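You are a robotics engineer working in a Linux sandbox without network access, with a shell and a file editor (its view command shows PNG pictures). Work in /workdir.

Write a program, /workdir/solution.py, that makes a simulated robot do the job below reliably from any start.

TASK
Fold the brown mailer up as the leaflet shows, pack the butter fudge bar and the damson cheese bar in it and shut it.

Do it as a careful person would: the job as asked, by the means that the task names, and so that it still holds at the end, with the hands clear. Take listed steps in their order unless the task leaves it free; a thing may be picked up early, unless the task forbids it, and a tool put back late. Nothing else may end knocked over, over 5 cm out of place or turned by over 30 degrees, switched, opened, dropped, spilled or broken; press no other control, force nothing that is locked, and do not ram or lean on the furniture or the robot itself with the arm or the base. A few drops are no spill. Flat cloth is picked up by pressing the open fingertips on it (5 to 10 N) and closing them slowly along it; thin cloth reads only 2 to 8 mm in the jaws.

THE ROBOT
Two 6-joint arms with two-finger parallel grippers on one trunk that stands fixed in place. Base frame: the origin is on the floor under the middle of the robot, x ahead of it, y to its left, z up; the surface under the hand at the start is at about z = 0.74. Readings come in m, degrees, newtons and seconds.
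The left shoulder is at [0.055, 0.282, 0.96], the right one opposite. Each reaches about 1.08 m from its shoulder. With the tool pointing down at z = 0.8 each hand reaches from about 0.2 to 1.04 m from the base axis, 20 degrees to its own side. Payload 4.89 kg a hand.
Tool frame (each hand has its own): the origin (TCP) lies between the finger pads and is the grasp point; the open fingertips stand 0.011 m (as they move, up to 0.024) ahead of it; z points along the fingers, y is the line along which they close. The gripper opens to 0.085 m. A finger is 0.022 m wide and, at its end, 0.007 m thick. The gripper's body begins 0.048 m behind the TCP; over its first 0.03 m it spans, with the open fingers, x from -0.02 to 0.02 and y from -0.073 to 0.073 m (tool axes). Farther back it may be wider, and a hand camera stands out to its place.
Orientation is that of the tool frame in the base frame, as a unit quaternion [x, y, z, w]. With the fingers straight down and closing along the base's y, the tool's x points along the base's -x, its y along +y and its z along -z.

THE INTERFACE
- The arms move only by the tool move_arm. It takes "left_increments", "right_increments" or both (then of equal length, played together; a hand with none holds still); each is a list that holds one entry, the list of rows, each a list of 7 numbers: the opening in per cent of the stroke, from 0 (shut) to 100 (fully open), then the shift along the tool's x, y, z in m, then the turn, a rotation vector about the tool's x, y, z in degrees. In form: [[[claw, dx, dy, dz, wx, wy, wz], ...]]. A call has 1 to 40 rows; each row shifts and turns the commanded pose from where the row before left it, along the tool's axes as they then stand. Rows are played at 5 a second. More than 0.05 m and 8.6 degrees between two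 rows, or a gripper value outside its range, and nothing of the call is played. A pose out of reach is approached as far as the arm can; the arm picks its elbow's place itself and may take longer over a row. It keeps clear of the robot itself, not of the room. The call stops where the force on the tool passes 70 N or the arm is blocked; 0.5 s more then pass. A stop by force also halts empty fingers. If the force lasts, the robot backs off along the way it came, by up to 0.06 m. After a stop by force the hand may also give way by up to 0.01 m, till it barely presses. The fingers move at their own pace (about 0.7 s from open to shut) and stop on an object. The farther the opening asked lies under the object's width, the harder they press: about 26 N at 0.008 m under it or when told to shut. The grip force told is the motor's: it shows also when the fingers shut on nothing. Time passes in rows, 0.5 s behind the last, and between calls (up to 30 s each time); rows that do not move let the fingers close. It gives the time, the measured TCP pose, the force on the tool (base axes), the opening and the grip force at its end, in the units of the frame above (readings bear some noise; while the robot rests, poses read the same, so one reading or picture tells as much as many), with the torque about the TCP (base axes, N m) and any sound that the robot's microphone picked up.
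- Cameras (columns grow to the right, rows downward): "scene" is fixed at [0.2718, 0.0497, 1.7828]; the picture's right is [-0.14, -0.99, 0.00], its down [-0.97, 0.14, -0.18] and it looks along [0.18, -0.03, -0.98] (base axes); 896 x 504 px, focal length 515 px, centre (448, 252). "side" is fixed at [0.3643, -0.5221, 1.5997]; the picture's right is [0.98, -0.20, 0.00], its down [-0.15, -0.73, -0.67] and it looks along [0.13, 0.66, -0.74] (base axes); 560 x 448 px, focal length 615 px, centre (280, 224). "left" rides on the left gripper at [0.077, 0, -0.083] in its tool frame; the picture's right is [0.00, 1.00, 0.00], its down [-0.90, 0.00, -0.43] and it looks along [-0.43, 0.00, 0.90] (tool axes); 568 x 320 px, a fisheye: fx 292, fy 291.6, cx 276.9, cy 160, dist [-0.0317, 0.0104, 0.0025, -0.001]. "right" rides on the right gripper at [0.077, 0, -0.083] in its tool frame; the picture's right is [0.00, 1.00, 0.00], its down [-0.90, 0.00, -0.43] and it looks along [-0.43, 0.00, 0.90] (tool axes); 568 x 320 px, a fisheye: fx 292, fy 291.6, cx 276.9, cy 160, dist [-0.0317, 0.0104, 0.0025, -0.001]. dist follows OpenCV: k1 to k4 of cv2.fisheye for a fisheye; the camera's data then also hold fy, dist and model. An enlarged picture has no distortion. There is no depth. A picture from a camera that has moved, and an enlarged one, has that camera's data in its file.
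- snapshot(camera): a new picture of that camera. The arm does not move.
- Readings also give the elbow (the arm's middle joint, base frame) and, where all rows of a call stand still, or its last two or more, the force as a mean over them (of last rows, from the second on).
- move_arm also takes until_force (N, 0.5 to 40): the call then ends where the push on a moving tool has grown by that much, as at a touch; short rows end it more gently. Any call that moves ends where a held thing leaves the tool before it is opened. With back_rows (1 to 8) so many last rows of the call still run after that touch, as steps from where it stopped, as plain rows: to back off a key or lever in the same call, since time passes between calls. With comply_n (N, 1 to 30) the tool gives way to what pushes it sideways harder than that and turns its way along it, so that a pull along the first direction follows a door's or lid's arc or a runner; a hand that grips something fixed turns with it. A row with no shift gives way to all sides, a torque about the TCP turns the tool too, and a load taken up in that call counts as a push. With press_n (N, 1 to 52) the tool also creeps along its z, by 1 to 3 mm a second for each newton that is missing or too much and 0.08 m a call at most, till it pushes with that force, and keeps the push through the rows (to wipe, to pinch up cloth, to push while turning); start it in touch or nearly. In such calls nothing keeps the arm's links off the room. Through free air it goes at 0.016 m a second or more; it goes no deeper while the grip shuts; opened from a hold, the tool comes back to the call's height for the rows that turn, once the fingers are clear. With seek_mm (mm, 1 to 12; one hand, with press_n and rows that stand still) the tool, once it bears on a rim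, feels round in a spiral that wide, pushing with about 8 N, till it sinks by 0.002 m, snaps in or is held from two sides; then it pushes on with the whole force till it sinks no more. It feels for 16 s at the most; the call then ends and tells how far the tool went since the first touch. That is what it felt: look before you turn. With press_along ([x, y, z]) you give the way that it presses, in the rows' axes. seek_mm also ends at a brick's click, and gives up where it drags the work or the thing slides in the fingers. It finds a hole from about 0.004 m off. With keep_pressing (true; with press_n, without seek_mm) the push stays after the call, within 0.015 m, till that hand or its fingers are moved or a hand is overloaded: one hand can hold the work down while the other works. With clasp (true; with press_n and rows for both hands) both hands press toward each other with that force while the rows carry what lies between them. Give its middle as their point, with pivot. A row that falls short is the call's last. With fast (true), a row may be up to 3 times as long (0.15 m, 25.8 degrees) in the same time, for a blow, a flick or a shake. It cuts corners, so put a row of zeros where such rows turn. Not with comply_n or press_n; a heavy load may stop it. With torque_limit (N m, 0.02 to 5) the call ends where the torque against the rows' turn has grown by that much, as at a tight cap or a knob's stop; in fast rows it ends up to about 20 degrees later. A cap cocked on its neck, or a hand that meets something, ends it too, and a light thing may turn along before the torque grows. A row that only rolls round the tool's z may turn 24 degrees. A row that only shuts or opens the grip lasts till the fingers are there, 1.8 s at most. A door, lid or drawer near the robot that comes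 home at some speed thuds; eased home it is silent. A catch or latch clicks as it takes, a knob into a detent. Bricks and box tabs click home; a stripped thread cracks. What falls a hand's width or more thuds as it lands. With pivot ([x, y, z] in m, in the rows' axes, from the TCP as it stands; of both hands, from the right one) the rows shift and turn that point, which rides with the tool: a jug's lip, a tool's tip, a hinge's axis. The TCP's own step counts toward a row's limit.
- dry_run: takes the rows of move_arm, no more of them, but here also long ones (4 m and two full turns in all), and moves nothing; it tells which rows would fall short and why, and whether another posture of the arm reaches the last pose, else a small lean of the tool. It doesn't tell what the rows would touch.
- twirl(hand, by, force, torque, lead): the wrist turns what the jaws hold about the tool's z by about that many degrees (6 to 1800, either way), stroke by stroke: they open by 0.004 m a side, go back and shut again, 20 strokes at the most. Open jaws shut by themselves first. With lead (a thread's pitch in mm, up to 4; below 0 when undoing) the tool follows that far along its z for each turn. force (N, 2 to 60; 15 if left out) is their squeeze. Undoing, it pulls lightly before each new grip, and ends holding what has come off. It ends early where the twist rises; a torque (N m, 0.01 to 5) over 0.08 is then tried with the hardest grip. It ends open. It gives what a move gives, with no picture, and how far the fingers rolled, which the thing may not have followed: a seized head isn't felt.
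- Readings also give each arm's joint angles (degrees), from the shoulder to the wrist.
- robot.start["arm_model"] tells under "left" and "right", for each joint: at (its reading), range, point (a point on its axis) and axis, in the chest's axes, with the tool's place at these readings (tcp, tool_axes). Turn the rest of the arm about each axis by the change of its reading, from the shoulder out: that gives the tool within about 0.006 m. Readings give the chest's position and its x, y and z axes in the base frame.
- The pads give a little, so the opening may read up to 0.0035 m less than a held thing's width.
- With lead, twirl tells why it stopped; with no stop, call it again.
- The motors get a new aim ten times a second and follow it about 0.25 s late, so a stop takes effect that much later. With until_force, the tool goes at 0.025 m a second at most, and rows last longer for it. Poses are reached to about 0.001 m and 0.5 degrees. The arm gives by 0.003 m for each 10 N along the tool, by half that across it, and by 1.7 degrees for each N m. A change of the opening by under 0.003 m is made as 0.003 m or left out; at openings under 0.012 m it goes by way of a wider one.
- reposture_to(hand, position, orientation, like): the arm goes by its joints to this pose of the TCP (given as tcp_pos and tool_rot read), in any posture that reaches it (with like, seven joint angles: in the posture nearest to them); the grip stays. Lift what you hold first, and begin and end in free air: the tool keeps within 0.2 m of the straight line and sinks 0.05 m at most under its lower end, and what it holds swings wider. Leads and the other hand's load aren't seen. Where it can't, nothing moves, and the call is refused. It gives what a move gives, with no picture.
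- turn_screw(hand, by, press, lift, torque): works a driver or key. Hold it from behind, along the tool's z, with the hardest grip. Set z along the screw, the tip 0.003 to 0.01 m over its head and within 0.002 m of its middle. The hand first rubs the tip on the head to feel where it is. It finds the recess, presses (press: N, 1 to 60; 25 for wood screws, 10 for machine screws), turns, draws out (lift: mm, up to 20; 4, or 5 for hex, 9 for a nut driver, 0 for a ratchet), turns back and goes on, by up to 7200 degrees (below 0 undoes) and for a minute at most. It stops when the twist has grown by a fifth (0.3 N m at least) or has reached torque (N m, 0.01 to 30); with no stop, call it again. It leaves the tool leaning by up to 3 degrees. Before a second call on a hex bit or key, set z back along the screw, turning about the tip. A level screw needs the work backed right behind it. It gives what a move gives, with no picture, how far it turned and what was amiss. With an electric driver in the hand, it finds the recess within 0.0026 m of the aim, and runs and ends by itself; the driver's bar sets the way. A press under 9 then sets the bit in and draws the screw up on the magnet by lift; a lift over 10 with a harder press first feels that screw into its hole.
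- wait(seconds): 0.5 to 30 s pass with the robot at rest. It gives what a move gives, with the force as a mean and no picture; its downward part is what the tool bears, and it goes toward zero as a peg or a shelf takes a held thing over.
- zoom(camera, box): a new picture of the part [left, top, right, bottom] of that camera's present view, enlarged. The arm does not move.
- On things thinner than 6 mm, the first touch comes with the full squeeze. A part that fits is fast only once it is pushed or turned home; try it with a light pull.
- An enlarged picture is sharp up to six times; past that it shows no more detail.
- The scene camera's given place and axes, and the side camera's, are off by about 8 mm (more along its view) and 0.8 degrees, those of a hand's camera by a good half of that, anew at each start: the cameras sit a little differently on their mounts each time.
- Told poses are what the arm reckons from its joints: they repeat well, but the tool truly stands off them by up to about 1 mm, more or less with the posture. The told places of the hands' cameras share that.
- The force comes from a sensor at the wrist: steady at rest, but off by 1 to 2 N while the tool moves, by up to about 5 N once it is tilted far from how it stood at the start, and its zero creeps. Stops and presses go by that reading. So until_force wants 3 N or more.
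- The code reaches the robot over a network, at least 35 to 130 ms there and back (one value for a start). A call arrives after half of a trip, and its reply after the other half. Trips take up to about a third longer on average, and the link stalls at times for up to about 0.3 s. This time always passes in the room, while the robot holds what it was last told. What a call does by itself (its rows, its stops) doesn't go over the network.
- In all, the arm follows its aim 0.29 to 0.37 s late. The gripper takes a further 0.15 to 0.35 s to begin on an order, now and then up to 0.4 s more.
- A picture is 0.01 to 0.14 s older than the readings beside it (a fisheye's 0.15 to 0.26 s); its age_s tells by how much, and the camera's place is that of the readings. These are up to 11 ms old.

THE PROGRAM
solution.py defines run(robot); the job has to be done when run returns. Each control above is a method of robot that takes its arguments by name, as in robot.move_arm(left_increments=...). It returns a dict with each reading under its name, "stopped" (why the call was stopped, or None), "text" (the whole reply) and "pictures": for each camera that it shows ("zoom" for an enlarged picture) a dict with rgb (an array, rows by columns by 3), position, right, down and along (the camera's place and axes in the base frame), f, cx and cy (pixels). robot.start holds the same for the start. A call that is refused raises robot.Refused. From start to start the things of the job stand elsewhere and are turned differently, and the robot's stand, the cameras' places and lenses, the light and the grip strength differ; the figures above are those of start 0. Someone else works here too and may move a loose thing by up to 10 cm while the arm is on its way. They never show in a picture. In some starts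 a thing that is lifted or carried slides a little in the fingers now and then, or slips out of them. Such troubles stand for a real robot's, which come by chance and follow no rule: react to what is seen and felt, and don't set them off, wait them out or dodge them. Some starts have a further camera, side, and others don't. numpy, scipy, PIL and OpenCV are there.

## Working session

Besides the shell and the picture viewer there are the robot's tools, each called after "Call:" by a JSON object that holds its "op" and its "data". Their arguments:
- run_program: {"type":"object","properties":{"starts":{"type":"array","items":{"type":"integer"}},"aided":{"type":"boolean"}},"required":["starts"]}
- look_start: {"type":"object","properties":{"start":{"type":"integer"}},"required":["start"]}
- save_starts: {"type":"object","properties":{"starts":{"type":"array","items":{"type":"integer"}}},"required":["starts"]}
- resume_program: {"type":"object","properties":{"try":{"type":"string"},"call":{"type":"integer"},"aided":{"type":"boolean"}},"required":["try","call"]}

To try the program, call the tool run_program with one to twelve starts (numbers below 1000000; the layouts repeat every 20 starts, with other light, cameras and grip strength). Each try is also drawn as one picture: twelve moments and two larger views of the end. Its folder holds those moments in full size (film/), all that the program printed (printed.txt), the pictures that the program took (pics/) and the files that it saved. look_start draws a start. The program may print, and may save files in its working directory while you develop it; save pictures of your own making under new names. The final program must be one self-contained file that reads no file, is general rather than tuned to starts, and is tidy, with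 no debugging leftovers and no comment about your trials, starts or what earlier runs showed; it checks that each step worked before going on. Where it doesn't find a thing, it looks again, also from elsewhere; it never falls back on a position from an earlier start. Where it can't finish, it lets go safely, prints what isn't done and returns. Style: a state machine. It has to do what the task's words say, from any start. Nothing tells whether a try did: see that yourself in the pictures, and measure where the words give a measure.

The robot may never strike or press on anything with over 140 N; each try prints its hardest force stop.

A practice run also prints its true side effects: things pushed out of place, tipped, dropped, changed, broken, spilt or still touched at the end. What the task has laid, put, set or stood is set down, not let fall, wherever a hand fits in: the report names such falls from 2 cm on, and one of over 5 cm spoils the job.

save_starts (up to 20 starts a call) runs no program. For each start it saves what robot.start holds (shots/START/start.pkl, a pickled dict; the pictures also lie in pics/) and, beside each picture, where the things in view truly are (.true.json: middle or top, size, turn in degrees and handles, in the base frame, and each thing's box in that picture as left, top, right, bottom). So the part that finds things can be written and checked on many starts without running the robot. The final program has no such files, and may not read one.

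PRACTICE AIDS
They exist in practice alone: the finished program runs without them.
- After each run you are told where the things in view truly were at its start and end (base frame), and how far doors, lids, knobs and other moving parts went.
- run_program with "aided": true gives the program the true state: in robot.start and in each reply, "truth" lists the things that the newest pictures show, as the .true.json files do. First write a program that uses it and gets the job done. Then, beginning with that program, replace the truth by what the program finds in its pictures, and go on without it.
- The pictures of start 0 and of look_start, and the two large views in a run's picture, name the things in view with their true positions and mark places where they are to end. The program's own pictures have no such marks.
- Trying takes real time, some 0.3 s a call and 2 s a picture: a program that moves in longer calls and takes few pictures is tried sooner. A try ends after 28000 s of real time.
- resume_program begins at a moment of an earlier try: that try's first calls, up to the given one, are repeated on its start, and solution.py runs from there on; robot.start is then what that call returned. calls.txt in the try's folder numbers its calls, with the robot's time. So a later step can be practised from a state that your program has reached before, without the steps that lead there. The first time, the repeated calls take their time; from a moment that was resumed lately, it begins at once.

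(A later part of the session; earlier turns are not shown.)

```bash
cd /workdir && cat dev/see.py; cat dev/w.py dev/dbg.py; cat dv.sh sm.sh seg.sh lg.sh
```

```text
# ---------------------------------------------------------------- the things of the job

Panel = collections.namedtuple("Panel", "parent out hinge outline")
FRONT, BACK = -1, 1


class Shape:
    """Flat panels on hinges, kept as points along their rims.

    A panel turns up about the line that lies `hinge` from the origin in the direction `out`.
    The colour shows within `border` of the outline.
    """

    def __init__(self, panels, thickness, colour, border=np.inf):
        self.panels, self.thickness, self.colour, self.border = panels, thickness, colour, border
        rim, along, owner = [], [], []
        for index, panel in enumerate(panels.values()):
            corners = np.array([(u, v, thickness / 2) for u, v in panel.outline])
            for first, second in zip(corners, np.roll(corners, -1, axis=0)):
                length = norm(second - first)
                for share in np.linspace(0, 1, int(length / 4) + 1, endpoint=False):
                    rim.append(first + share * (second - first))
                    along.append((second - first) / length)
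                    owner.append(index)
        self.rim, self.along, self.owner = np.array(rim), np.array(along), np.array(owner)

    def place(self, frame, angles):
        """The rim points in the room, the rim's direction there and the step from there to the upper face."""
        moves = {None: (frame.axes, frame.origin)}
        for name, panel in self.panels.items():
            rot, shift = moves[panel.parent]
            out = np.array([*panel.out, 0.0])
            pivot = out * panel.hinge + UP * self.thickness / 2
            own = turn(np.array([out[1], -out[0], 0.0]) * angles.get(name, 0.0))
            moves[name] = (rot @ own, shift + rot @ (pivot - own @ pivot))
        rots = np.array([moves[name][0] for name in self.panels])[self.owner]
        shifts = np.array([moves[name][1] for name in self.panels])[self.owner]
        points = np.einsum("nij,nj->ni", rots, self.rim) + shifts
        return points, np.einsum("nij,nj->ni", rots, self.along), rots[:, :, 2] * self.thickness / 2

    def footprint(self, points, size):
        """A picture of the panels, from the pixels of their rim points (one array for each face)."""
        mask = np.zeros(size, np.uint8)
        for index in range(len(self.panels)):
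            pixels = np.concatenate([face[self.owner == index] for face in points])
            hull = cv2.convexHull(np.round(np.clip(pixels, -3000, 3000) * 16).astype(np.int32))
            cv2.fillConvexPoly(mask, hull, 1, shift=4)
        return mask


def mirrored(half):
    return half + [(-u, v) for u, v in reversed(half)]


def mailer_shape():
    """The blank: u runs to the right, v toward the lid, from the middle of the base."""
    panels = {
        "base": Panel(None, (0, 1), 0, mirrored([(93, -59), (93, 59)])),
        "front": Panel("base", (0, -1), 59, mirrored([(90.5, -59), (90.5, -126), (11, -126)])),
        "back": Panel("base", (0, 1), 59, mirrored([(90.5, 59), (90.5, 126)])),
        "lid": Panel("back", (0, 1), 126.2, mirrored([(82.7, 126), (82.7, 241)])),
        "tuck": Panel("lid", (0, 1), 240.8, mirrored([(77.7, 241), (77.7, 280), (75, 291), (66, 300), (55, 303)])),
    }
    ear = [(90, 62.5), (141.5, 62.5), (145, 66), (145, 109), (120, 122.5), (90, 124.5)]
    wing = [(82, 129.5), (91, 131), (101, 135), (112, 142.5), (122, 152), (131, 163.5), (140, 178), (140, 215), (82, 235)]
    inner = [(167, 56.5), (232.5, 53.5), (232.5, 42.5), (235.5, 41.5), (235.5, 20.5), (232.5, 19.5)]
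    inner += [(u, -v) for u, v in reversed(inner)]
    for side in NAME:
        for name, parent, hinge, outline in (
                (("ear", side, FRONT), "front", 90, [(u, -v) for u, v in ear]),
                (("ear", side, BACK), "back", 90, ear),
                (("wing", side), "lid", 82, wing),
                (("outer", side), "base", 93.2, [(93, -60.5), (160.3, -60.5), (160.3, 60.5), (93, 60.5)]),
                (("top", side), ("outer", side), 160.3, [(160.3, -57), (167, -57), (167, 57), (160.3, 57)]),
                (("inner", side), ("top", side), 167.1, inner)):
            panels[name] = Panel(parent, (side, 0), hinge, [(side * u, v) for u, v in outline])
    return Shape(panels, 3.0, "card")


def bar_shape(length, width, colour):
    """A bar as it shows: its rounded edges make it look a little smaller than it is."""
    outline = mirrored([(length / 2, -width / 2), (length / 2, width / 2)])
    return Shape({"bar": Panel(None, (0, 1), 0, outline)}, 20.0, colour, border=9.0)


Bar = collections.namedtuple("Bar", "name width shape")
MAILER = mailer_shape()
FUDGE = Bar("butter fudge bar", 48.0, bar_shape(98, 46.5, "yellow"))
DAMSON = Bar("damson cheese bar", 46.0, bar_shape(83, 44.5, "purple"))


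# ---------------------------------------------------------------- seeing

CELL = 4.0
TRUNK = 165.0
MAP_CORNER = np.array([100.0, -800.0])
MAP_SIZE = (400, 260)
MAP_CELLS = np.dstack(np.meshgrid(np.arange(MAP_SIZE[1]), np.arange(MAP_SIZE[0]))) * CELL + MAP_CORNER


def cells(points):
    """Column and row in the map of the table; columns run along x, rows along y."""
    return (np.asarray(points)[..., :2] - MAP_CORNER) / CELL


def sample(image, pixels):
    pixels = np.asarray(pixels, np.float32)
    flat = pixels.reshape(pixels.shape[0], -1, 2)
    values = cv2.remap(image.astype(np.float32), flat[..., 0], flat[..., 1], cv2.INTER_LINEAR, borderValue=0)
    return values.reshape(pixels.shape[:-1])


# Rim points matched to a picture: which, on which face, the pixels found and the directions searched.
Match = collections.namedtuple("Match", "index face pixel outward")


class View:
    """One picture, sorted by colour.

    `mount`, shared between the pictures of a camera, is its error of place and of axes and the bias of its edges.
    """

    def __init__(self, picture, mount, tint=None):
        self.lens, self.mount = picture, mount
        self.position = np.array(picture["position"], float) * 1000
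        self.axes = np.column_stack([picture["right"], picture["down"], picture["along"]])
        rgb = cv2.GaussianBlur(np.asarray(picture["rgb"], np.float32), (0, 0), 0.7) + 4
        self.size = rgb.shape[:2]
        tone = np.log(np.dstack([rgb[..., 0] / rgb[..., 1], rgb[..., 1] / rgb[..., 2], rgb[..., 1]]))
        self.tint = self.table_tint(tone, tint)
        red, yellow, light = np.moveaxis(tone - self.tint, 2, 0)
        self.warmth = rgb[..., 0] - rgb[..., 1] * np.exp(self.tint[0])
        warm = (red > 0.19) & (red < 0.48)
        self.colours = {
            "table": (abs(red) < 0.11) & (abs(yellow) < 0.11) & (light > -1.3) & (rgb[..., 0] < 245),
            "floor": (red > 0.47) & (abs(yellow - 0.02) < 0.13),
            "card": warm & (yellow > 0.02) & (yellow < 0.26) & (light > -1.4),
            "yellow": warm & (yellow > 0.19) & (light > -0.7),
            "purple": (red > 0.35) & (yellow < -0.2),
        }

    @staticmethod
    def table_tint(tone, known):
        """The colour of the green table top in this picture: other colours are told by how they differ from it."""
        tone = tone[::3, ::3].reshape(-1, 3)
        tint = known
        if tint is None:
            green = tone[(tone[:, 1] - tone[:, 0] > 0.2) & (tone[:, 1] > 0.08) & (tone[:, 0] < 0.12) & (tone[:, 2] > 4)]
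            tint = np.median(green, axis=0)
        near = tone[np.abs(tone - tint)[:, :2].max(axis=1) < 0.08]
        return np.median(near, axis=0) if len(near) > 0.05 * len(tone) else tint

    def eye(self):
        return self.position + self.axes @ self.mount[:3]

    def project(self, points):
        x, y, z = np.moveaxis((points - self.eye()) @ self.axes @ turn(self.mount[3:6]), -1, 0)
        scale = 1 / np.maximum(z, 1.0)
        if self.lens.get("model") == "fisheye":
            radius = np.hypot(x, y) + 1e-9
            angle = np.arctan2(radius, z)
            bend = sum(k * np.minimum(angle, 1.3) ** (2 * n + 2) for n, k in enumerate(self.lens["dist"]))
            scale = angle * (1 + bend) / radius
        return np.stack([self.lens["cx"] + self.lens["f"] * x * scale,
                         self.lens["cy"] + self.lens.get("fy", self.lens["f"]) * y * scale], axis=-1)

    def from_above(self, colour, height=0.0):
        """Where this colour shows on a map of the level at that height over the table."""
        level = np.dstack([MAP_CELLS, np.full(MAP_SIZE, TABLE + height)])
        return sample(self.colours[colour], self.project(level))

    def misfit(self, shape, frame, angles):
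        """How many pixels show the table or the floor inside the shape's outline, or its colour outside."""
        points, _, half = shape.place(frame, angles)
        mask = shape.footprint([self.project(points + half), self.project(points - half)], self.size) > 0
        ground = self.colours["table"] | self.colours["floor"]
        return np.count_nonzero(mask & ground) + np.count_nonzero(~mask & self.colours[shape.colour])

    def moved_since(self, earlier):
        """Whether the table shows where an earlier picture from the same place had card."""
        bared = (earlier.colours["card"] & self.colours["table"]).astype(np.uint8)
        return np.count_nonzero(cv2.erode(bared, np.ones((3, 3), np.uint8))) > 30

    def edges(self, shape, frame, angles, reach):
        """Match the shape's outline to the nearest step from its colour to the table's."""
        points, along, half = shape.place(frame, angles)
        upper, lower = self.project(points + half), self.project(points - half)
        mask = shape.footprint([upper, lower], self.size)
        across = (self.project(points + along) - self.project(points))[:, ::-1] * (1, -1)
        across /= np.linalg.norm(across, axis=1, keepdims=True) + 1e-9
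        index, outward = np.tile(np.arange(len(points)), 2), np.concatenate([across, -across])
        face = np.where(np.sum((upper - lower)[index] * outward, axis=1) > 0, 1.0, -1.0)
        start = np.where(face[:, None] > 0, upper[index], lower[index])
        steps = np.arange(-reach - 2.5, reach + 3, 0.5)
        line = start[:, None] + steps[:, None] * outward[:, None]
        covered = sample(mask, start[:, None] + np.array([2.0, 4.0, 6.0])[:, None] * outward[:, None]).max(axis=1)
        warmth = sample(self.warmth, line)
        over, beyond = warmth[:, 5:-5] - warmth[:, :-10] / 2, warmth[:, 6:-4] - warmth[:, :-10] / 2
        step = ((over >= 0) & (beyond < 0) & (sample(self.colours[shape.colour], line)[:, :-10] > 0.5)
                & (sample(self.colours["table"], line)[:, 10:] > 0.5))
        offsets = np.where(step, steps[5:-5] + 0.5 * over / np.maximum(over - beyond, 1e-6), np.inf)
        offset = offsets[np.arange(len(index)), np.abs(offsets).argmin(axis=1)]
        keep = np.isfinite(offset) & (covered < 0.5)
        return Match(index[keep], face[keep], start[keep] + offset[keep, None] * outward[keep], outward[keep])

    def gaps(self, points, half, match):
        """By how many pixels the matched rim points lie outside the edges found."""
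        pixels = self.project(points[match.index] + match.face[:, None] * half[match.index])
        return np.sum((pixels - match.pixel) * match.outward, axis=1) - self.mount[6]


def search(views, shape, angles, yaws, near=None, radius=0.0):
    """Where on the table the shape's outline fits the pictures best, and how well (1 at best)."""
    height = shape.thickness
    own = np.array([view.from_above(shape.colour, height) for view in views])
    table = np.array([view.from_above("table", height) for view in views])
    evidence = ((own - table).sum(axis=0) / np.maximum((own + table).sum(axis=0), min(len(views), 2))).astype(np.float32)
    centre = np.array([500.0, 0.0]) if near is None else near.origin[:2]
    allowed = (np.linalg.norm(MAP_CELLS - centre, axis=2) < radius) if near is not None else np.ones(MAP_SIZE, bool)
    eye, best = views[0].eye(), (-np.inf, None)
    for yaw in yaws:
        points = shape.place(Frame(*centre, yaw), angles)[0]
        scale = (eye[2] - TABLE - shape.thickness / 2) / np.maximum(eye[2] - points[:, 2:], 100)
        spots = (eye[:2] + (points[:, :2] - eye[:2]) * scale - centre) / CELL
        half = int(min(np.abs(spots).max(), 120)) + 5
        inside = shape.footprint([spots + half], (2 * half + 1,) * 2).astype(np.float32)
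        band = cv2.dilate(inside, np.ones((7, 7), np.uint8)) - inside
        inside *= ndimage.distance_transform_edt(inside) * CELL < shape.border
        filled, framed = (np.maximum(cv2.filter2D(evidence, -1, kernel / abs(kernel.sum()), borderType=cv2.BORDER_CONSTANT), 0)
                          for kernel in (inside, -band))
        score = np.where(allowed, np.sqrt(filled * framed), -1)
        row, column = np.unravel_index(score.argmax(), MAP_SIZE)
        if score[row, column] > best[0]:
            best = (float(score[row, column]), Frame(*MAP_CELLS[row, column], yaw))
    return best[1], best[0]


def fit(views, shape, frame, angles, loose=(), mounts=(), reaches=(14, 7, 3)):
    """Move the frame till the shape's outline lies on the edges in the pictures.

    The angles of the `loose` panels may give a little, and so may the `mounts`, listed as (mount, spread).
    Gives the frame, or None where too few edges agree to fix it.
    """
    loose = list(loose)
    values = np.concatenate([frame.origin[:2], [frame.yaw], [angles.get(name, 0.0) for name in loose],
                             *(mount for mount, _ in mounts)])
    spread = np.concatenate([[50, 50, 20], np.full(len(loose), 5), *(spread for _, spread in mounts)])
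    prior = values.copy()

    def placed(values):
        for number, (mount, _) in enumerate(mounts):
            mount[:] = values[3 + len(loose):].reshape(len(mounts), -1)[number]
        return Frame(*values[:3], frame.origin[2]), {**angles, **dict(zip(loose, values[3:]))}

    def gaps(values):
        points, _, half = shape.place(*placed(values))
        return np.concatenate([view.gaps(points, half, match) for view, match in zip(views, matches)])

    def errors(values):
        gap = gaps(values)
        return np.concatenate([0.5 * gap / (1 + (gap * 4 / reach) ** 2) ** 0.35, (values - prior) / spread])

    for reach in reaches:
        matches = [view.edges(shape, *placed(values), reach) for view in views]
        if sum(len(match.index) for match in matches) < 15:
            return None
        result = optimize.least_squares(errors, values, x_scale=spread, max_nfev=15)
        values = result.x
    doubt = np.sqrt(np.diag(np.linalg.inv(result.jac.T @ result.jac)))
    if doubt[:3].max() > 3 or np.mean(np.abs(gaps(values)) < 1.5) < 0.6:
        return None
    return placed(values)[0]


class Eyes:
    """Takes pictures and keeps what has been learnt about each camera."""

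    def __init__(self, rig):
        self.rig = rig
        self.mounts = {camera: np.zeros(7) for camera in ("scene", "left", "right")}
        self.tints, self.latest = {}, {}

    def view(self, camera, picture):
        view = View(picture, self.mounts[camera], self.tints.get(camera))
        self.tints.setdefault(camera, view.tint)
        return view

    def snap(self, camera):
        """A picture of how things stand since the last move."""
        reply, view = self.latest.get(camera, (None, None))
        if reply is not self.rig.reply:
            view = self.view(camera, self.rig.robot.snapshot(camera=camera)["pictures"][camera])
            self.latest[camera] = (self.rig.reply, view)
        return view

    def calibrate(self, views, frame):
        """Correct the cameras' mounts on the flat blank, seen from several sides."""
        mounts = []
        for camera, mount in self.mounts.items():
            mount[:] = 0
            mounts.append((mount, np.repeat((8, 0.6, 1) if camera == "scene" else (4, 0.35, 1), (3, 3, 1))))
        return fit(views, MAILER, frame, {}, mounts=mounts, reaches=(18, 18, 12, 7, 4, 3))


class Table:
    """The table's near edge and the room on its top."""

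    def __init__(self, views, things):
        votes = sum(view.from_above("table") > 0.5 for view in views)
        green = cv2.morphologyEx((votes >= 2).astype(np.uint8), cv2.MORPH_OPEN, np.ones((3, 3), np.uint8))
        labels, count = ndimage.label(green)
        if count == 0:
            raise Failed("the table top is not in view")
        sizes = np.bincount(labels.ravel())
        spots = np.argwhere((labels > 0) & (sizes[labels] > 300))[:, ::-1]
        top = cv2.fillConvexPoly(np.zeros(MAP_SIZE, np.uint8), cv2.convexHull(spots.astype(np.int32)), 1)
        rows = np.flatnonzero(top.any(axis=1) & (np.abs(MAP_CELLS[:, 0, 1]) < 300))
        self.line = np.polyfit(MAP_CELLS[rows, 0, 1], MAP_CELLS[rows, top[rows].argmax(axis=1), 0] - CELL / 2, 1)
        loose = sum(self.cover(shape, frame, 8) for shape, frame in things) > 0
        depth = MAP_CELLS[..., 0] - self.edge(MAP_CELLS[..., 1])
        taken = ((votes == 0) & ~loose & (depth > 150)).astype(np.uint8)
        taken = (cv2.morphologyEx(taken, cv2.MORPH_OPEN, np.ones((9, 9), np.uint8)) > 0) | (MAP_CELLS[..., 0] < TRUNK)
        self.room = ndimage.distance_transform_edt(~taken) * CELL - CELL / 2
        self.inland = ndimage.distance_transform_edt(top) * CELL

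    @staticmethod
    def cover(shape, frame, margin=0.0):
        mask = shape.footprint([cells(shape.place(frame, {})[0])], MAP_SIZE)
        return ndimage.distance_transform_edt(mask == 0) * CELL <= margin

    def edge(self, y):
        return np.polyval(self.line, y)

    def clearance(self, points):
        """The least distance from these points to anything that must not be touched."""
        return float(sample(self.room, cells(np.atleast_2d(points))).min())

# ---- dev wrapper: logs vision against truth, saves the job at each state, can stop or resume
import pickle as _pk, base64 as _b64, zlib as _zl, time as _tm
import builtins as _bi
def print(*a,**k):
    with open('log.txt','a') as f: _bi.print(*a,file=f,**k)
class W: stop=None; resume=None; first=None; calls=0; last={}; edit=None; moves=False
class _Proxy:
    def __init__(s,r): s._r=r; s.start=r.start; s.Refused=r.Refused; truth(r.start)
    def __getattr__(s,n):
        f=getattr(s._r,n)
        def call(*a,**k):
            r=f(*a,**k); W.calls+=1; T=truth(r); W.last.update({n:(W.calls,t) for n,t in T.items()}); return r
        return call
def _tname(n):
    S={-1:'left',1:'right'}
    if isinstance(n,str): return {'front':'front wall','back':'back wall','lid':'lid','tuck':'tuck flap'}[n]
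    return S[n[1]]+' '+{'ear':('front ear' if n[-1]<0 else 'back ear'),'wing':'lid wing','outer':'outer wall','top':'wall top','inner':'inner wall'}[n[0]]
def _err(f,name='brown mailer',half=False):
    if name not in W.last or f is None: return '?' if f else 'None'
    c,t=W.last[name]; e=Frame(t['centre'][0]*1000,t['centre'][1]*1000,t['yaw']); d=e.local(f.origin); a=wrap(f.yaw-e.yaw)
    if half: a=wrap(2*a)/2
    return f"{d[0]:.1f},{d[1]:.1f},{a:.1f}"+('' if W.calls-c<4 else f'(old{W.calls-c})')
_fit=fit
def fit(views,shape,frame,angles,*a,**k):
    r=_fit(views,shape,frame,angles,*a,**k)
    n='brown mailer' if shape is MAILER else FUDGE.name if shape is FUDGE.shape else DAMSON.name
    print(f"  fit#{W.calls} {n[0]} n{len(views)} moved {apart(r,frame) if r else -1:.1f} err {_err(r,n,shape is not MAILER)}")
    if r and shape is MAILER: Dbg.B=r
    return r
_gauge=Job.gauge
def gauge(s,name,*a,**k):
    r=_gauge(s,name,*a,**k); c,t=W.last.get(_tname(name),(0,{}))
    print(f"  gauge {name} {r:.0f} true {t.get('now','?')}"+('' if W.calls-c<4 else f'(old{W.calls-c})')); return r
Job.gauge=gauge
_ms=View.moved_since
def ms(s,e):
    r=_ms(s,e); n=np.count_nonzero(cv2.erode((e.colours["card"]&s.colours["table"]).astype(np.uint8),np.ones((3,3),np.uint8)))
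    if n>5: print('  bared',n)
    return r
View.moved_since=ms
def _dump(job,name):
    d={k:v for k,v in job.__dict__.items() if k not in('rig','eyes','bars','table','box','holder')}
    fr=lambda f:None if f is None else (*f.origin[:2],f.yaw,f.origin[2])
    d.update(_box=fr(job.box),_bars={b.name:fr(f) for b,f in job.bars.items()},_holder=job.holder and (job.holder[0],tuple(job.holder[1])),_mounts=job.eyes.mounts,_tints=job.eyes.tints,
      _table=job.table and {k:(np.round(v).astype(np.int16) if getattr(v,'ndim',0)==2 else v) for k,v in job.table.__dict__.items()},_aim={h:tuple(p) for h,p in job.rig.aim.items()},_calls=W.calls,_name=name)
    open(f"state_{W.calls:04d}_{name.replace(' ','_')}.pk",'wb').write(_zl.compress(_pk.dumps(d)))
def _load(job,blob):
    d=_pk.loads(_zl.decompress(_b64.b64decode(blob)))
    job.__dict__.update({k:v for k,v in d.items() if k[0]!='_'})
    job.box=Dbg.B=Frame(*d['_box']); job.bars={b:Frame(*d['_bars'][b.name]) for b in (FUDGE,DAMSON) if b.name in d['_bars']}
    job.holder=d['_holder'] and (d['_holder'][0],next(h for h in globals().values() if isinstance(h,Hold) and h[:2]==d['_holder'][1][:2]))
    for k,v in d['_mounts'].items(): job.eyes.mounts[k][:]=v
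    job.eyes.tints=d['_tints']; job.table=Table.__new__(Table); job.table.__dict__.update({k:(v.astype(float)) for k,v in d['_table'].items()})
    job.rig.aim={h:Pose(*p) for h,p in d['_aim'].items()}; W.calls=d['_calls']; return d['_name']
_init=Job.__init__
def _mk(name,state):
    def act(job,*a):
        if name==W.stop: raise SystemExit
        print(f"== {name} try{job.attempt} call {W.calls} t={job.rig.reply['time']:.0f} cpu={_tm.process_time()-W.cpu:.0f}"); _dump(job,name)
        r=state.action(job,*a)
        if name=='survey':
            print('  mounts',{k:np.round(v,2).tolist() for k,v in job.eyes.mounts.items()}); print('  edge',job.table.line[0].round(3),job.table.line[1].round(),'bars',[_err(f,b.name,True) for b,f in job.bars.items()])
        if name in('survey','lay out'): print('  box',job.box.origin[:2],round(job.box.yaw,1),'unease',round(job.unease(job.box),2),'clear',round(job.table.clearance(MAILER.place(job.box,{})[0])))
        return r
    return state._replace(action=act)
for _n in STATES: STATES[_n]=_mk(_n,STATES[_n])
_run=run; ATTEMPTS=2
def run(robot):
    W.cpu=_tm.process_time(); Dbg.quiet=not W.moves
    if W.resume:
        def init(job,r):
            _init(job,r); n=_load(job,W.resume); STATES['survey']=State('resume',lambda j:W.edit and W.edit(j),(),W.first or n)
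        Job.__init__=init
    try: _run(_Proxy(robot))
    except SystemExit: print('stopped at',W.stop,'call',W.calls)

# ---- dev logging
np.set_printoptions(precision=1, suppress=True, linewidth=200)
class Dbg: skip=('@',); B=None; n=0; T={}; quiet=False; verbose=False; P={}
def truth(r):
    for t in r.get('truth',[]): Dbg.T[t['name'].replace('brown mailer ','')]=t
    return {t['name'].replace('brown mailer ',''):t for t in r.get('truth',[])}
def short(r):
    T=truth(r); B=Dbg.B
    ab=lambda n:''.join(w[0] for w in n.split()).upper()
    o=' '.join(ab(n)+f"{t['now']:.0f}" for n,t in sorted(T.items()) if 'now' in t and abs(t['now'])>1.5 and not ab(n).endswith(Dbg.skip))
    if 'brown mailer' in T and B:
        t=T['brown mailer']; c=B.local(np.array(t['centre'])*1000); o+=f" @{c[0]:.0f},{c[1]:.0f},{c[2]:.0f} y{wrap(t['yaw']-B.yaw):.0f}"+(f" t{t['tilt']}" if t['tilt'] else '')
    for n in ('butter fudge bar','damson cheese bar'):
        if n in T and B:
            c=B.local(np.array(T[n]['centre'])*1000)
            if abs(c[0])<100: o+=f" {n[0]}({c[0]:.0f},{c[1]:.0f},{c[2]:.0f} y{wrap(2*(T[n]['yaw']-B.yaw-90))/2:.0f})"
    return o
_move=Rig.move
def _logged(s,paths,*a,**k):
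    want={h:p[-1] for h,p in paths.items()}
    st=_move(s,paths,*a,**k); B=Dbg.B; f=lambda v:','.join(f'{x:.0f}' for x in v); Dbg.n+=1
    if B is None or (Dbg.quiet and not (st and not k.get('until_force'))): return st
    o=f"{s.reply['time']:.0f}s"
    for h in NAME:
        if h not in paths: o+=f' [{NAME[h][0]}F{s.force(h)[2]:.0f}]' if norm(s.force(h))>3 else ''; continue
        m=s.measured(h); e=B.axes.T@(m.pos-s.aim[h].pos); F=B.axes.T@s.force(h)
        o+=f" {NAME[h][0]}({f(B.local(s.tip(h)))})"+(f" e{f(e)}" if norm(e)>1.6 else '')+(' F'+','.join(f'{x:.1f}' for x in F) if norm(F)>1.3 else '')+(f" o{m.gap:.0f}" if m.gap>1 else '')
    if Dbg.verbose or (st and not k.get('until_force')) or (not st and any(w in s.reply['text'] for w in('reach','short','measured one'))): print('   TEXT',' / '.join(l for l in s.reply['text'].split('\n') if not l.startswith(('left_','right_','time','chest')))[:700])
    if st: o+=' STOP '+('touch' if 'as much as was asked' in st or st=='touch' else st[:150])
    snd=[l for l in s.reply.get('text','').split('\n') if 'sound' in l.lower() or 'heard' in l.lower()]
    print(o,'|',short(s.reply),*snd,' '.join(f'{k}={v:.0f}' for k,v in s.reply.get('hits',{}).items() if not('_pad' in k and 'table' not in k and k.count('_pad')==1 and v<25)))
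    return st
Rig.move=_logged
def peek(rig,name=None,uvz=(0,0,40),cam='scene',w=110):
    if not hasattr(rig.robot,'zoom'): return
    if cam not in Dbg.P: Dbg.P.update(rig.robot.snapshot(camera=cam)['pictures'])
    P=Dbg.P[cam]; d=Dbg.B.world(uvz)/1000-P['position']; x=P['cx']+P['f']*(d@P['right'])/(d@P['along']); y=P['cy']+P['f']*(d@P['down'])/(d@P['along'])
    H,W=P['rgb'].shape[:2]; h=w*H/W
    r=rig.robot.zoom(camera=cam,box=[int(max(0,x-w)),int(max(0,y-h)),int(min(W,x+w)),int(min(H,y+h))])
    print('  peek',name,short(r)); return r
def true_frame(r=None):
    if r is not None: truth(r)
    t=Dbg.T['brown mailer']; yaw=t['yaw']
    Dbg.B=Frame(t['centre'][0]*1000,t['centre'][1]*1000,yaw); return Dbg.B
#!/bin/bash
# dv.sh 'python settings' [state file]  -> solution.py with dev wrapper
cd /workdir/dev && cat core.py dbg.py see.py job.py w.py > ../solution.py; cd ..
echo "$1" >> solution.py
if [ -n "$2" ]; then echo "W.resume='$(base64 -w0 $2)'" >> solution.py; fi
python3 -m py_compile solution.py
#!/bin/bash
# compact per-state summary of a run
cd /workdir; n=${1:-$(ls runs | tail -1 | cut -d_ -f1)}; date
for d in runs/${n}_start${2:-*}; do echo "#### $d"; grep -vE '^[0-9]+s |mounts|TEXT|^Not done' $d/log.txt | sed -E "s/ try0//; s/ call ([0-9]+) t=[0-9]+ cpu=[0-9]+/ #\1/; s/  fit#[0-9]+ (.) n[0-9] moved [-0-9.]+ err/ \1/; s/  gauge / /; s/ true /|/; s/[(']//g; s/, /,/g; s/\)//g" | cut -c1-170 | tr '\n' ';' | sed 's/;Could/\n  COULD/g; s/==//g'; echo; done
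#!/bin/bash
# seg.sh 031_start13 'raise front try0' [width] : log lines of one state
awk -v s="== $2" 'index($0,"== ")==1{p=index($0,s)==1} p' /workdir/runs/$1/log.txt | sed -E 's/TEXT.*allow a turn[^\/]*\/[^\/]*\//TEXT/; s/\(the readings.*measured one//' | cut -c1-${3:-170}
#!/bin/bash
# lg.sh [run number] [grep -v pattern] [width]
cd /workdir; n=${1:-$(ls runs | tail -1 | cut -d_ -f1)}; date
for d in runs/${n}_start*; do echo "#### $d"; grep -vE "${2:-^@@}" $d/log.txt | cut -c1-${3:-200}; done
```

```bash
cd /workdir && ./seg.sh 031_start13 'raise front try0' 220; ./seg.sh 031_start13 'right ears' 260 | head -40; ./sm.sh 031 13
```

```text
== raise front try0 call 42 t=57 cpu=8
  fit#42 b n2 moved 0.0 err -1.5,0.0,-0.5
60s l(-66,70,101) o85 |  @1,-0,2 y1 
62s l(-30,70,17) o85 |  @1,-0,2 y1 
64s l(-30,71,7) o85 STOP touch |  @1,-0,2 y1 
66s l(-30,71,6) e-1,-2,19 F-3.3,-6.0,47.7 o86 |  @1,-0,1 y1 
69s [lF48] r(169,-129,130) o40 |  @1,-0,1 y1 
71s [lF48] r(29,-114,9) o40 |  @1,-0,1 y1 
72s [lF48] r(30,-114,3) o40 STOP touch |  @1,-0,1 y1 
74s [lF47] r(29,-97,5) e-0,-3,4 F-0.1,-6.3,8.8 o41 |  @1,-0,1 y1 
Could not raise the front wall: the pad missed the card's edge.
78s [lF48] r(30,-108,98) o55 |  @1,-0,1 y1 
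79s [lF47] r(30,-108,250) e1,-2,0 o55 |  @1,-0,1 y1 
81s l(-65,68,108) o85 |  @0,-1,2 y1 
== right ears try0 call 130 t=224 cpu=9
228s [lF41] r(151,135,33) F-0.6,-0.8,-1.0 | BW88 LBE-28 LFE-32 RBE-28 @1,-0,2 y1 
234s [lF41] r(53,32,12) F-0.1,-1.6,0.7 | BW84 FW89 LBE-28 LFE-32 RBE159 RFE-32 @1,-0,2 y1 
237s [lF40] r(199,13,90) | LBE-28 LFE-32 RBE83 RFE-32 @1,-0,2 y1 
   TEXT right hand out of reach, approached as far as the arm can: row 4 (row 4: the arm would meet the robot's body; short by 0.012 m and 1.0 degrees) / right joints allow a turn about the tool's z of: [0.0, 0.0]
239s [lF41] r(236,-100,154) | BW83 FW89 LBE-28 LFE-32 RFE-32 @1,-0,2 y1 
   TEXT right hand out of reach, approached as far as the arm can: row 1 (row 1: the arm would meet the robot's body; short by 0.011 m and 0.0 degrees) / right joints allow a turn about the tool's z of: [0.0, 0.0]
240s [lF41] r(235,-100,154) | BW83 FW89 LBE-28 LFE-32 RFE-32 @1,-0,2 y1 
246s [lF41] r(179,-31,106) | LBE-28 LFE-32 RBE83 RFE-32 @1,-0,2 y1 
247s [lF40] r(230,-20,170) | BW83 FW89 LBE-28 LFE-32 RFE-32 @1,-0,2 y1 
250s [lF41] r(255,-10,215) o85 | BW83 FW89 LBE-28 LFE-32 @1,-0,2 y1 
  gauge back 83 true 82.8
  gauge front 89 true 89.2
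  gauge ('ear', 1, 1) 83 true 83.2
  gauge ('ear', 1, -1) -30 true -31.9
Could not fold the right ears in: an ear still stands out.
253s [lF41] r(289,-11,298) F-0.7,-0.4,-1.2 o85 | BW83 FW89 LBE-28 LFE-32 RBE83 TF2 @1,-0,2 y1 
254s [lF41] r(289,-11,298) o85 | BW83 FW89 LBE-28 LFE-32 RBE83 TF2 @1,-0,2 y1 
256s [lF40] r(255,-11,215) o85 | BW83 FW89 LBE-28 LFE-32 @1,-0,2 y1 
257s l(-231,-2,108) o85 | LBE-28 LFE-32 RBE83 RFE-32 @1,-0,2 y1 
== right ears try1 call 143 t=257 cpu=10
260s l(-255,-11,215) o85 r(256,-11,215) o85 | LBE-28 LFE-32 RBE83 RFE-32 @1,-0,2 y1 
  fit#146 b n2 moved 0.6 err -0.6,0.6,-0.5
261s l(-234,-1,98) o85 | LBE-28 LFE-32 RBE83 RFE-32 @1,-1,2 y0 
263s l(-189,0,17) F0.5,-1.2,-0.1 o85 | BW83 FW89 LBE-28 LFE-32 @1,-1,2 y0 
265s l(-190,0,8) o85 STOP touch | BW83 FW89 LBE-28 LFE-32 @1,-1,2 y0 
267s l(-190,1,7) e2,-2,16 F4.2,-4.3,41.0 o86 | BW83 FW89 LBE-28 LFE-32 @1,-1,2 y0 
   TEXT right hand out of reach, approached as far as the arm can: row 11 (row 11: the arm would meet the robot's body; short by 0.004 m and 3.0 degrees) / right joints allow a turn about the tool's z of: [0.0, -130.0]
270s [lF41] r(240,-107,162) | BW83 FW89 LBE-28 LFE-32 RFE-32 @1,-1,2 y0 
   TEXT right hand out of reach, approached as far as the arm can: row 1 (row 1: the arm would meet the robot's body; short by 0.012 m and 0.0 degrees) / right joints allow a turn about the tool's z of: [0.0, -130.0]
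271s [lF41] r(240,-107,162) | BW83 FW89 LBE-28 LFE-32 RFE-32 @1,-1,2 y0 
278s [lF41] r(178,-30,105) | LBE-28 LFE-32 RBE83 RFE-32 @1,-1,2 y0 
279s [lF41] r(230,-19,169) F-0.5,-1.2,-1.4 | BW83 FW88 LBE-28 LFE-32 RFE-32 @1,-1,2 y0 
282s [lF40] r(255,-9,213) o85 | BW83 FW88 LBE-28 LFE-32 @1,-1,2 y0 
  gauge back 84 true 82.8
  gauge front 88 true 88.1
  gauge ('ear', 1, 1) 83 true 83.2
  gauge ('ear', 1, -1) -30 true -31.9
Could not fold the right ears in: an ear still stands out.
285s [lF41] r(288,-8,297) o85 | BW83 FW88 LBE-28 LFE-32 RBE83 TF2 @1,-1,2 y0 
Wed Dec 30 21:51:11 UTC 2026
#### runs/031_start13
 survey #0; b -0.9,1.3,0.3;  edge 0.0 230.0 bars [0.9,2.7,2.0,0.5,-7.1,1.0];  box [381.7 -44.6] -58.7 unease 3.91 clear 32; lay out #10; b 0.6,-2.4,-0.0; b -0.4,-1.9,0.1; b -0.0,-2.8,-0.3; b -0.7,1.3,0.3; b -1.1,0.2,0.3; b -1.1,0.0,0.3; b -1.5,0.0,-0.5;  box [393.  -29.5] -88.5 unease 0.67 clear 15; raise front #42; b -1.5,0.0,-0.5
  COULD not raise the front wall: the pad missed the cards edge.; raise front try1 #55; b -0.8,1.0,-0.6; front 0|0.0; front 51|47.6; raise back #75; b -0.7,0.1,-0.4; back 60|58.6; set back #105; b -0.6,0.1,-0.5; back 89|88.6; set front #121; front 91|89.2; right ears #130; back 83|82.8; front 89|89.2; ear,1,1 83|83.2; ear,1,-1 -30|-31.9
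  COULD not fold the right ears in: an ear still stands out.; right ears try1 #143; b -0.6,0.6,-0.5; back 84|82.8; front 88|88.1; ear,1,1 83|83.2; ear,1,-1 -30|-31.9
  COULD not fold the right ears in: an ear still stands out.;
```

```bash
cd /workdir && for s in 19 2 6; do echo "#### $s"; ./seg.sh 031_start$s 'lock' 200; done
```

```text
#### 19
== lock left try0 call 187 t=368 cpu=17
374s l(-106,-5,110) F-1.9,0.2,0.3 o62 [rF36] | BW83 FW83 LBE90 LFE90 LIW28 LOW90 LWT9 RBE83 RFE83 @-1,-0,1 y0 
377s l(-75,-5,61) e-1,1,1 F-0.4,-0.4,1.6 o60 [rF37] | BW83 FW83 LBE90 LFE90 LIW40 LOW90 LWT65 RBE83 RFE83 @-1,-0,1 y0 
380s l(-93,-6,30) F1.5,1.0,-0.3 o19 [rF37] | BW83 FW83 LBE90 LFE90 LIW107 LOW90 LWT69 RBE83 RFE83 @-1,-0,1 y0 
380s l(-93,-6,30) F1.5,1.0,-0.3 o19 [rF37] | BW83 FW83 LBE90 LFE90 LIW107 LOW90 LWT69 RBE83 RFE83 @-1,-0,1 y0 
383s l(-95,17,23) e-1,-1,-1 F1.0,0.4,0.9 o19 [rF37] | BW83 FW83 LBE90 LFE90 LIW112 LOW90 LWT66 RBE83 RFE83 @-1,-0,1 y0 
384s l(-97,17,24) e5,-0,1 F11.9,-0.9,1.4 o20 [rF36] | BW83 FW83 LBE90 LFE90 LIW113 LOW90 LWT67 RBE83 RFE83 @-1,1,1 y0 
388s l(-96,16,14) e6,-1,15 F15.4,-2.9,37.0 o20 [rF36] | BW83 FW83 LBE90 LFE90 LIW99 LOW90 LWT81 RBE83 RFE83 @-1,1,1 y0 heard: click, click 
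390s l(-122,-10,139) o26 [rF37] | BW88 FW87 LFE90 LIW99 LOW90 LWT80 RBE83 RFE83 @-1,1,1 y0 
393s l(-254,-10,215) o85 [rF37] | BW88 FW87 LFE90 LIW99 LOW90 LWT80 RBE83 RFE83 @-1,1,1 y0 
  gauge ('outer', -1) 95 true 89.6
== lock right try0 call 217 t=430 cpu=18
436s [lF37] r(106,-6,110) F1.0,0.9,0.5 o62 | BW88 FW87 LBE90 LFE90 LIW99 LOW90 LWT80 RFE90 RIW28 ROW90 RWT9 @1,1,1 y0 
439s [lF37] r(75,-6,61) F0.0,0.1,1.9 o60 | BW88 FW87 LBE90 LFE90 LIW99 LOW90 LWT80 RBE90 RFE90 RIW39 ROW90 RWT66 @1,1,1 y0 
   TEXT stopped in row 2 (left hand): the force on the tool passed its limit at 70 N 
442s [lF5] r(88,-6,29) F4.6,-1.2,5.4 o22 STOP stopped in row 2 (left hand): the force on the tool passed its limit at 70 N (the readings are from after the stop); the commanded pose is now the mea | B
   TEXT stopped in row 2 (left hand): the force on the tool passed its limit at 70 N 
442s [lF5] r(88,-6,29) F4.6,-1.2,5.4 o22 STOP stopped in row 2 (left hand): the force on the tool passed its limit at 70 N (the readings are from after the stop); the commanded pose is now the mea | B
Could not lock the right wall: the right hand was stopped: stopped in row 2 (left hand): the force on the tool passed its limit at 70 N .
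446s [lF4] r(87,-6,119) o36 | BW88 FW88 LBE90 LFE90 LIW99 LOW90 LWT80 RFE85 RIW34 RWT54 @4,2,1 y0 
448s [lF4] r(87,-6,250) o36 | BW88 FW88 LBE90 LFE90 LIW99 LOW90 LWT80 RBE85 RFE85 TF2 @4,2,1 y0 
451s [lF4] r(255,-9,215) F0.0,1.3,0.0 o85 | BW88 FW88 LBE90 LFE90 LIW99 LOW90 LWT80 RBE85 RFE85 ROW50 @4,2,1 y0 
453s l(-69,-10,108) | BW88 FW88 LBE90 LFE90 LIW99 LOW90 LWT80 RIW34 TF2 @4,2,1 y0 
== lock right try1 call 225 t=453 cpu=18
455s l(-256,-10,213) e-1,0,-2 o85 r(255,-9,215) F0.2,1.5,0.1 o85 | LBE90 LFE90 LIW99 LOW90 LWT80 RBE85 RFE85 RIW34 ROW50 RWT54 @4,2,1 y0 
  fit#228 b n2 moved 5.0 err 0.2,-0.4,0.2
458s l(-71,-12,101) | BW88 FW88 LBE90 LFE90 LIW99 LOW90 LWT80 RFE85 TF2 @-0,0,1 y-0 
460s l(-35,-12,17) | BW88 FW88 LBE90 LFE90 LIW99 LOW90 LWT80 RBE85 RFE85 ROW50 @-0,0,1 y-0 
461s l(-35,-12,7) STOP touch | BW88 FW88 LBE90 LFE90 LIW99 LOW90 LWT80 RBE85 RFE85 ROW50 @-0,0,1 y-0 
464s l(-35,-12,6) e-1,-3,14 F-3.2,-7.2,34.8 | BW88 FW88 LBE90 LFE90 LIW99 LOW90 LWT80 RBE85 RFE85 ROW50 @-0,0,1 y-0 
467s [lF35] r(104,-7,88) o85 | FW88 LBE90 LFE90 LIW99 LOW90 LWT80 RBE85 RFE85 RIW34 ROW50 RWT54 @-0,0,1 y-0 
470s [lF35] r(69,-6,49) F0.7,2.0,-2.3 o64 | BW88 FW88 LBE90 LFE90 LIW99 LOW90 LWT80 RBE89 RFE89 RIW52 ROW86 RWT24 @-0,0,1 y-0 
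473s [lF35] r(93,-6,36) o65 | BW88 FW88 LBE90 LFE90 LIW99 LOW90 LWT80 RBE87 RFE87 RIW72 ROW65 RWT30 @-0,0,1 y-0 
474s [lF34] r(98,16,38) e3,2,8 F11.5,6.0,20.5 o68 | BW88 FW87 LBE90 LFE90 LIW99 LOW90 LWT80 RBE86 RFE86 RIW82 ROW57 RWT36 @-0,0,1 y1 
476s [lF36] r(101,16,38) e-4,4,8 F-9.4,10.1,19.4 o67 | BW88 FW87 LBE90 LFE90 LIW99 LOW90 LWT80 RBE86 RFE85 RIW84 ROW53 RWT35 @-0,0,1 y1 
479s [lF35] r(101,18,32) e-6,6,24 F-14.1,15.7,60.8 o71 | BW88 FW87 LBE90 LFE90 LIW99 LOW90 LWT80 RBE86 RFE85 RIW88 ROW53 RWT31 @-0,0,1 y1 
480s [lF36] r(97,18,34) e2,4,3 F8.0,13.3,12.2 o71 | BW88 FW87 LBE90 LFE90 LIW99 LOW90 LWT80 RBE86 RFE86 RIW83 ROW58 RWT34 @-0,0,1 y-0 
482s [lF36] r(103,17,34) e-5,4,5 F-13.6,9.0,12.1 o70 | BW88 FW87 LBE90 LFE90 LIW99 LOW90 LWT80 RBE86 RFE85 RIW85 ROW53 RWT34 @2,-1,1 y-0 
485s [lF34] r(103,17,31) e-7,3,23 F-18.7,8.1,57.2 o71 | BW88 FW87 LBE90 LFE90 LIW99 LOW90 LWT80 RBE86 RFE85 RIW87 ROW53 RWT33 @2,-1,1 y-0 
486s [lF36] r(97,18,34) e2,4,3 F10.9,14.6,17.3 o71 | BW88 FW87 LBE90 LFE90 LIW99 LOW90 LWT80 RBE86 RFE86 RIW79 ROW60 RWT37 @2,-1,1 y-0 
488s [lF35] r(101,17,33) e-3,5,6 F-8.6,12.5,14.3 o71 | BW88 FW87 LBE90 LFE90 LIW99 LOW90 LWT80 RBE86 RFE85 RIW84 ROW56 RWT34 @2,-1,1 y-1 
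491s [lF34] r(101,16,31) e-4,4,25 F-10.6,9.0,63.7 o73 | BW88 FW87 LBE90 LFE90 LIW99 LOW90 LWT80 RBE86 RFE85 RIW89 ROW56 RWT29 @2,-1,1 y-1 
494s [lF36] r(123,-10,140) o26 | BW88 FW87 LBE90 LFE90 LIW99 LOW90 LWT80 RFE84 RIW46 RWT39 @3,-5,1 y-4 
494s [lF36] r(123,-10,140) o26 | BW88 FW87 LBE90 LFE90 LIW99 LOW90 LWT80 RFE84 RIW46 RWT39 @3,-5,1 y-4 
497s [lF37] r(255,-10,215) o85 | BW88 FW87 LBE90 LFE90 LIW99 LOW90 LWT80 RBE86 RFE84 ROW50 @3,-5,1 y-4 
  gauge ('outer', 1) 91 true 50.0
#### 2
== lock left try0 call 214 t=423 cpu=19
429s l(-106,-5,110) F-2.0,1.1,0.4 o62 [rF37] | BW84 FW83 LBE90 LFE90 LIW28 LOW90 LWT8 RBE83 RFE84 @1,0,1 y-0 
432s l(-74,-4,61) e-0,2,1 F-0.2,1.8,1.6 o60 [rF37] | BW84 FW83 LBE90 LFE90 LIW42 LOW90 LWT63 RBE83 RFE84 @1,0,1 y-0 
435s l(-91,-4,29) e2,2,-1 F7.0,-0.1,-2.5 o22 [rF37] | BW84 FW84 LBE89 LFE89 LIW98 LOW89 LWT74 RBE83 RFE84 @1,0,1 y1 
436s l(-91,20,28) e3,2,4 F9.8,-1.3,5.8 o22 [rF36] | BW84 FW84 LBE89 LFE89 LIW99 LOW89 LWT74 RBE83 RFE84 @1,0,1 y-0 
438s l(-92,19,28) e5,-0,2 F12.1,-0.1,5.5 o22 [rF36] | BW84 FW84 LBE90 LFE89 LIW102 LOW90 LWT72 RBE83 RFE84 @1,0,1 y-0 
442s l(-95,19,15) e6,-1,16 F15.5,-1.9,39.0 o21 [rF36] | BW84 FW84 LBE90 LFE90 LIW108 LOW90 LWT70 RBE83 RFE84 @1,0,1 y-0 
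443s l(-93,18,24) F0.3,0.9,-1.5 o20 [rF36] | BW84 FW84 LBE90 LFE90 LIW109 LOW90 LWT70 RBE83 RFE84 @1,0,1 y-0 
444s l(-99,18,25) e6,1,-1 F15.2,1.7,-1.8 o22 [rF36] | BW84 FW84 LBE90 LFE90 LIW108 LOW90 LWT72 RBE83 RFE84 @-1,1,1 y-0 
448s l(-99,17,14) e8,-1,14 F20.1,-2.2,34.0 o22 [rF36] | BW85 FW85 LBE90 LFE90 LIW90 LOW90 LWT90 RBE83 RFE84 @-1,1,1 y-0 heard: click, click 
450s l(-122,-11,139) e1,-1,-1 o26 [rF36] | BW88 FW86 LFE90 LIW90 LOW90 LWT89 RBE83 RFE84 @-1,1,1 y-0 
453s l(-254,-11,213) F-0.8,1.1,0.7 o85 [rF36] | BW88 FW86 LFE90 LIW90 LOW90 LWT89 RBE83 RFE84 @-1,1,1 y-0 
  gauge ('outer', -1) 90 true 89.6
== lock right try0 call 246 t=493 cpu=19
499s [lF36] r(106,-6,109) F2.1,-0.1,0.2 o62 | BW88 FW87 LBE90 LFE90 LIW90 LOW90 LWT89 RFE90 RIW29 ROW90 RWT9 @1,-0,1 y-0 
502s [lF36] r(74,-6,60) F0.7,-0.1,1.7 o60 | BW88 FW87 LBE90 LFE90 LIW90 LOW90 LWT89 RBE90 RFE90 RIW43 ROW90 RWT64 @1,-0,1 y-0 
505s [lF34] r(88,-6,28) e-4,-0,-2 F-15.3,-0.7,0.2 o22 | BW88 FW87 LBE90 LFE90 LIW90 LOW90 LWT89 RBE90 RFE89 RIW69 ROW89 RWT94 @3,1,1 y-0 
508s [lF36] r(89,17,29) e-5,-1,5 F-12.7,-4.5,11.5 o21 | BW88 FW87 LBE90 LFE90 LIW90 LOW90 LWT89 RBE89 RFE89 RIW78 ROW89 RWT88 @4,2,1 y1 
508s [lF36] r(89,17,29) e-5,-1,5 F-12.7,-4.5,11.5 o21 | BW88 FW87 LBE90 LFE90 LIW90 LOW90 LWT89 RBE89 RFE89 RIW78 ROW89 RWT88 @4,2,1 y1 
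510s [lF36] r(90,17,29) e-5,-1,5 F-12.4,-2.0,13.1 o22 | BW88 FW87 LBE90 LFE90 LIW90 LOW90 LWT89 RBE89 RFE89 RIW78 ROW89 RWT87 @4,2,1 y1 
514s [lF36] r(89,17,14) e-5,-1,17 F-13.5,-2.9,42.0 o22 | BW88 FW87 LBE90 LFE90 LIW90 LOW90 LWT89 RBE90 RFE89 RIW86 ROW89 RWT82 @4,2,1 y1 
516s [lF37] r(93,18,25) F-2.6,1.1,2.5 o19 | BW88 FW87 LBE90 LFE90 LIW90 LOW90 LWT89 RBE90 RFE90 RIW99 ROW89 RWT73 @4,2,1 y1 
516s [lF37] r(93,18,25) F-2.6,1.1,2.5 o19 | BW88 FW87 LBE90 LFE90 LIW90 LOW90 LWT89 RBE90 RFE90 RIW99 ROW89 RWT73 @4,2,1 y1 
518s [lF37] r(98,18,25) e-3,1,1 F-8.2,2.5,3.5 o20 | BW88 FW87 LBE90 LFE90 LIW90 LOW90 LWT89 RBE90 RFE90 RIW108 ROW90 RWT70 @4,2,1 y1 
522s [lF36] r(100,17,15) e-8,-0,15 F-20.9,-0.2,37.4 o21 | BW88 FW87 LBE90 LFE90 LIW90 LOW90 LWT89 RBE90 RFE90 RIW109 ROW90 RWT70 @4,2,1 y1 
523s [lF36] r(93,19,23) e-1,1,-1 F1.7,1.4,-0.1 o18 | BW88 FW87 LBE90 LFE90 LIW90 LOW90 LWT89 RBE90 RFE90 RIW110 ROW90 RWT69 @4,2,1 y1 
524s [lF37] r(100,19,23) e-4,1,-1 F-9.2,3.3,-2.1 o20 | BW88 FW87 LBE90 LFE90 LIW90 LOW90 LWT89 RBE90 RFE90 RIW110 ROW90 RWT70 @4,2,1 y1 
528s [lF36] r(99,17,13) e-5,-1,15 F-12.9,-1.6,38.2 o20 | BW88 FW87 LBE90 LFE90 LIW90 LOW90 LWT89 RBE90 RFE90 RIW89 ROW90 RWT91 @4,2,1 y1 heard: click, click 
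530s [lF37] r(123,-10,141) o26 | BW89 FW87 LBE90 LFE90 LIW90 LOW90 LWT89 RIW89 ROW90 RWT90 @4,2,1 y1 
533s [lF37] r(254,-10,216) o85 | BW89 FW87 LBE90 LFE90 LIW90 LOW90 LWT89 RFE90 RIW89 ROW90 @4,2,1 y1 
  gauge ('outer', 1) 80 true 89.6
#### 6
== lock left try0 call 179 t=356 cpu=13
362s l(-107,-6,110) o62 [rF36] | BW84 FW84 LBE90 LFE90 LIW29 LOW90 LWT7 RBE83 RFE83 @-1,0,1 y0 
366s l(-74,-6,62) e0,0,2 F0.1,0.6,1.4 o60 [rF35] | BW84 FW84 LBE90 LFE90 LIW85 LOW90 LWT22 RBE83 RFE83 @-1,0,1 y0 
369s l(-90,-7,28) e3,-1,-2 F11.7,2.5,-5.6 o22 [rF36] | BW84 FW84 LBE90 LFE90 LIW127 LOW90 LWT42 RBE83 RFE83 @-1,0,1 y0 
369s l(-90,-7,28) e3,-1,-2 F11.7,2.5,-5.6 o22 [rF36] | BW84 FW84 LBE90 LFE90 LIW127 LOW90 LWT42 RBE83 RFE83 @-1,0,1 y0 
371s l(-92,17,26) e2,-1,2 F5.5,0.2,3.6 o21 [rF35] | BW84 FW84 LBE90 LFE90 LIW124 LOW90 LWT51 RBE83 RFE83 @-1,0,1 y0 
372s l(-96,17,25) e4,1,0 F10.2,2.4,1.0 o21 [rF36] | BW84 FW84 LBE90 LFE90 LIW121 LOW90 LWT58 RBE83 RFE83 @-1,0,1 y0 
376s l(-96,17,14) e7,-1,13 F17.2,-1.6,33.2 o20 [rF34] | BW84 FW84 LBE90 LFE90 LIW93 LOW90 LWT87 RBE83 RFE83 @-1,0,1 y0 heard: click, click 
378s l(-121,-10,139) e2,0,-1 o26 [rF35] | BW88 FW87 LFE90 LIW93 LOW90 LWT86 RBE83 RFE83 @-1,0,1 y0 
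381s l(-253,-10,214) e2,0,-1 F1.4,0.4,-0.1 o85 [rF35] | BW88 FW87 LFE90 LIW93 LOW90 LWT86 RBE83 RFE83 @-1,0,1 y0 
  gauge ('outer', -1) 90 true 89.6
== lock right try0 call 209 t=421 cpu=14
427s [lF37] r(106,-5,109) F1.3,0.4,0.4 o62 | BW88 FW88 LBE90 LFE90 LIW93 LOW90 LWT86 RFE90 RIW30 ROW90 RWT7 @1,-0,1 y0 
430s [lF37] r(74,-5,60) F0.3,0.1,2.5 o59 | BW88 FW88 LBE90 LFE90 LIW93 LOW90 LWT86 RBE90 RFE90 RIW90 ROW90 RWT18 @1,-0,1 y0 
434s [lF37] r(91,-5,29) e-2,1,-1 F-9.5,2.6,-3.2 o21 | BW88 FW88 LBE90 LFE90 LIW93 LOW90 LWT86 RBE90 RFE90 RIW130 ROW90 RWT38 @2,-0,1 y0 
434s [lF37] r(91,-5,29) e-2,1,-1 F-9.5,2.6,-3.2 o21 | BW88 FW88 LBE90 LFE90 LIW93 LOW90 LWT86 RBE90 RFE90 RIW130 ROW90 RWT38 @2,-0,1 y0 
436s [lF36] r(93,17,26) e-1,-1,2 F-4.8,-1.2,5.2 o20 | BW88 FW88 LBE90 LFE90 LIW93 LOW90 LWT86 RBE90 RFE90 RIW126 ROW90 RWT48 @1,1,1 y0 
438s [lF36] r(97,17,24) e-3,-1,1 F-8.6,-2.5,1.9 o21 | BW88 FW88 LBE90 LFE90 LIW93 LOW90 LWT86 RBE90 RFE90 RIW123 ROW90 RWT56 @1,1,1 y0 
441s [lF35] r(97,17,14) e-6,-1,15 F-14.9,-2.6,38.1 o20 | BW88 FW88 LBE90 LFE90 LIW93 LOW90 LWT86 RBE90 RFE90 RIW94 ROW90 RWT87 @1,1,1 y0 heard: click, click 
443s [lF36] r(122,-11,140) o26 | BW89 FW88 LBE90 LFE90 LIW93 LOW90 LWT86 RIW93 ROW90 RWT86 @1,1,1 y0 
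446s [lF36] r(254,-10,216) e-2,-0,1 o85 | BW89 FW88 LBE90 LFE90 LIW93 LOW90 LWT86 RFE90 RIW93 ROW90 @1,1,1 y0 
  gauge ('outer', 1) 83 true 89.6
```

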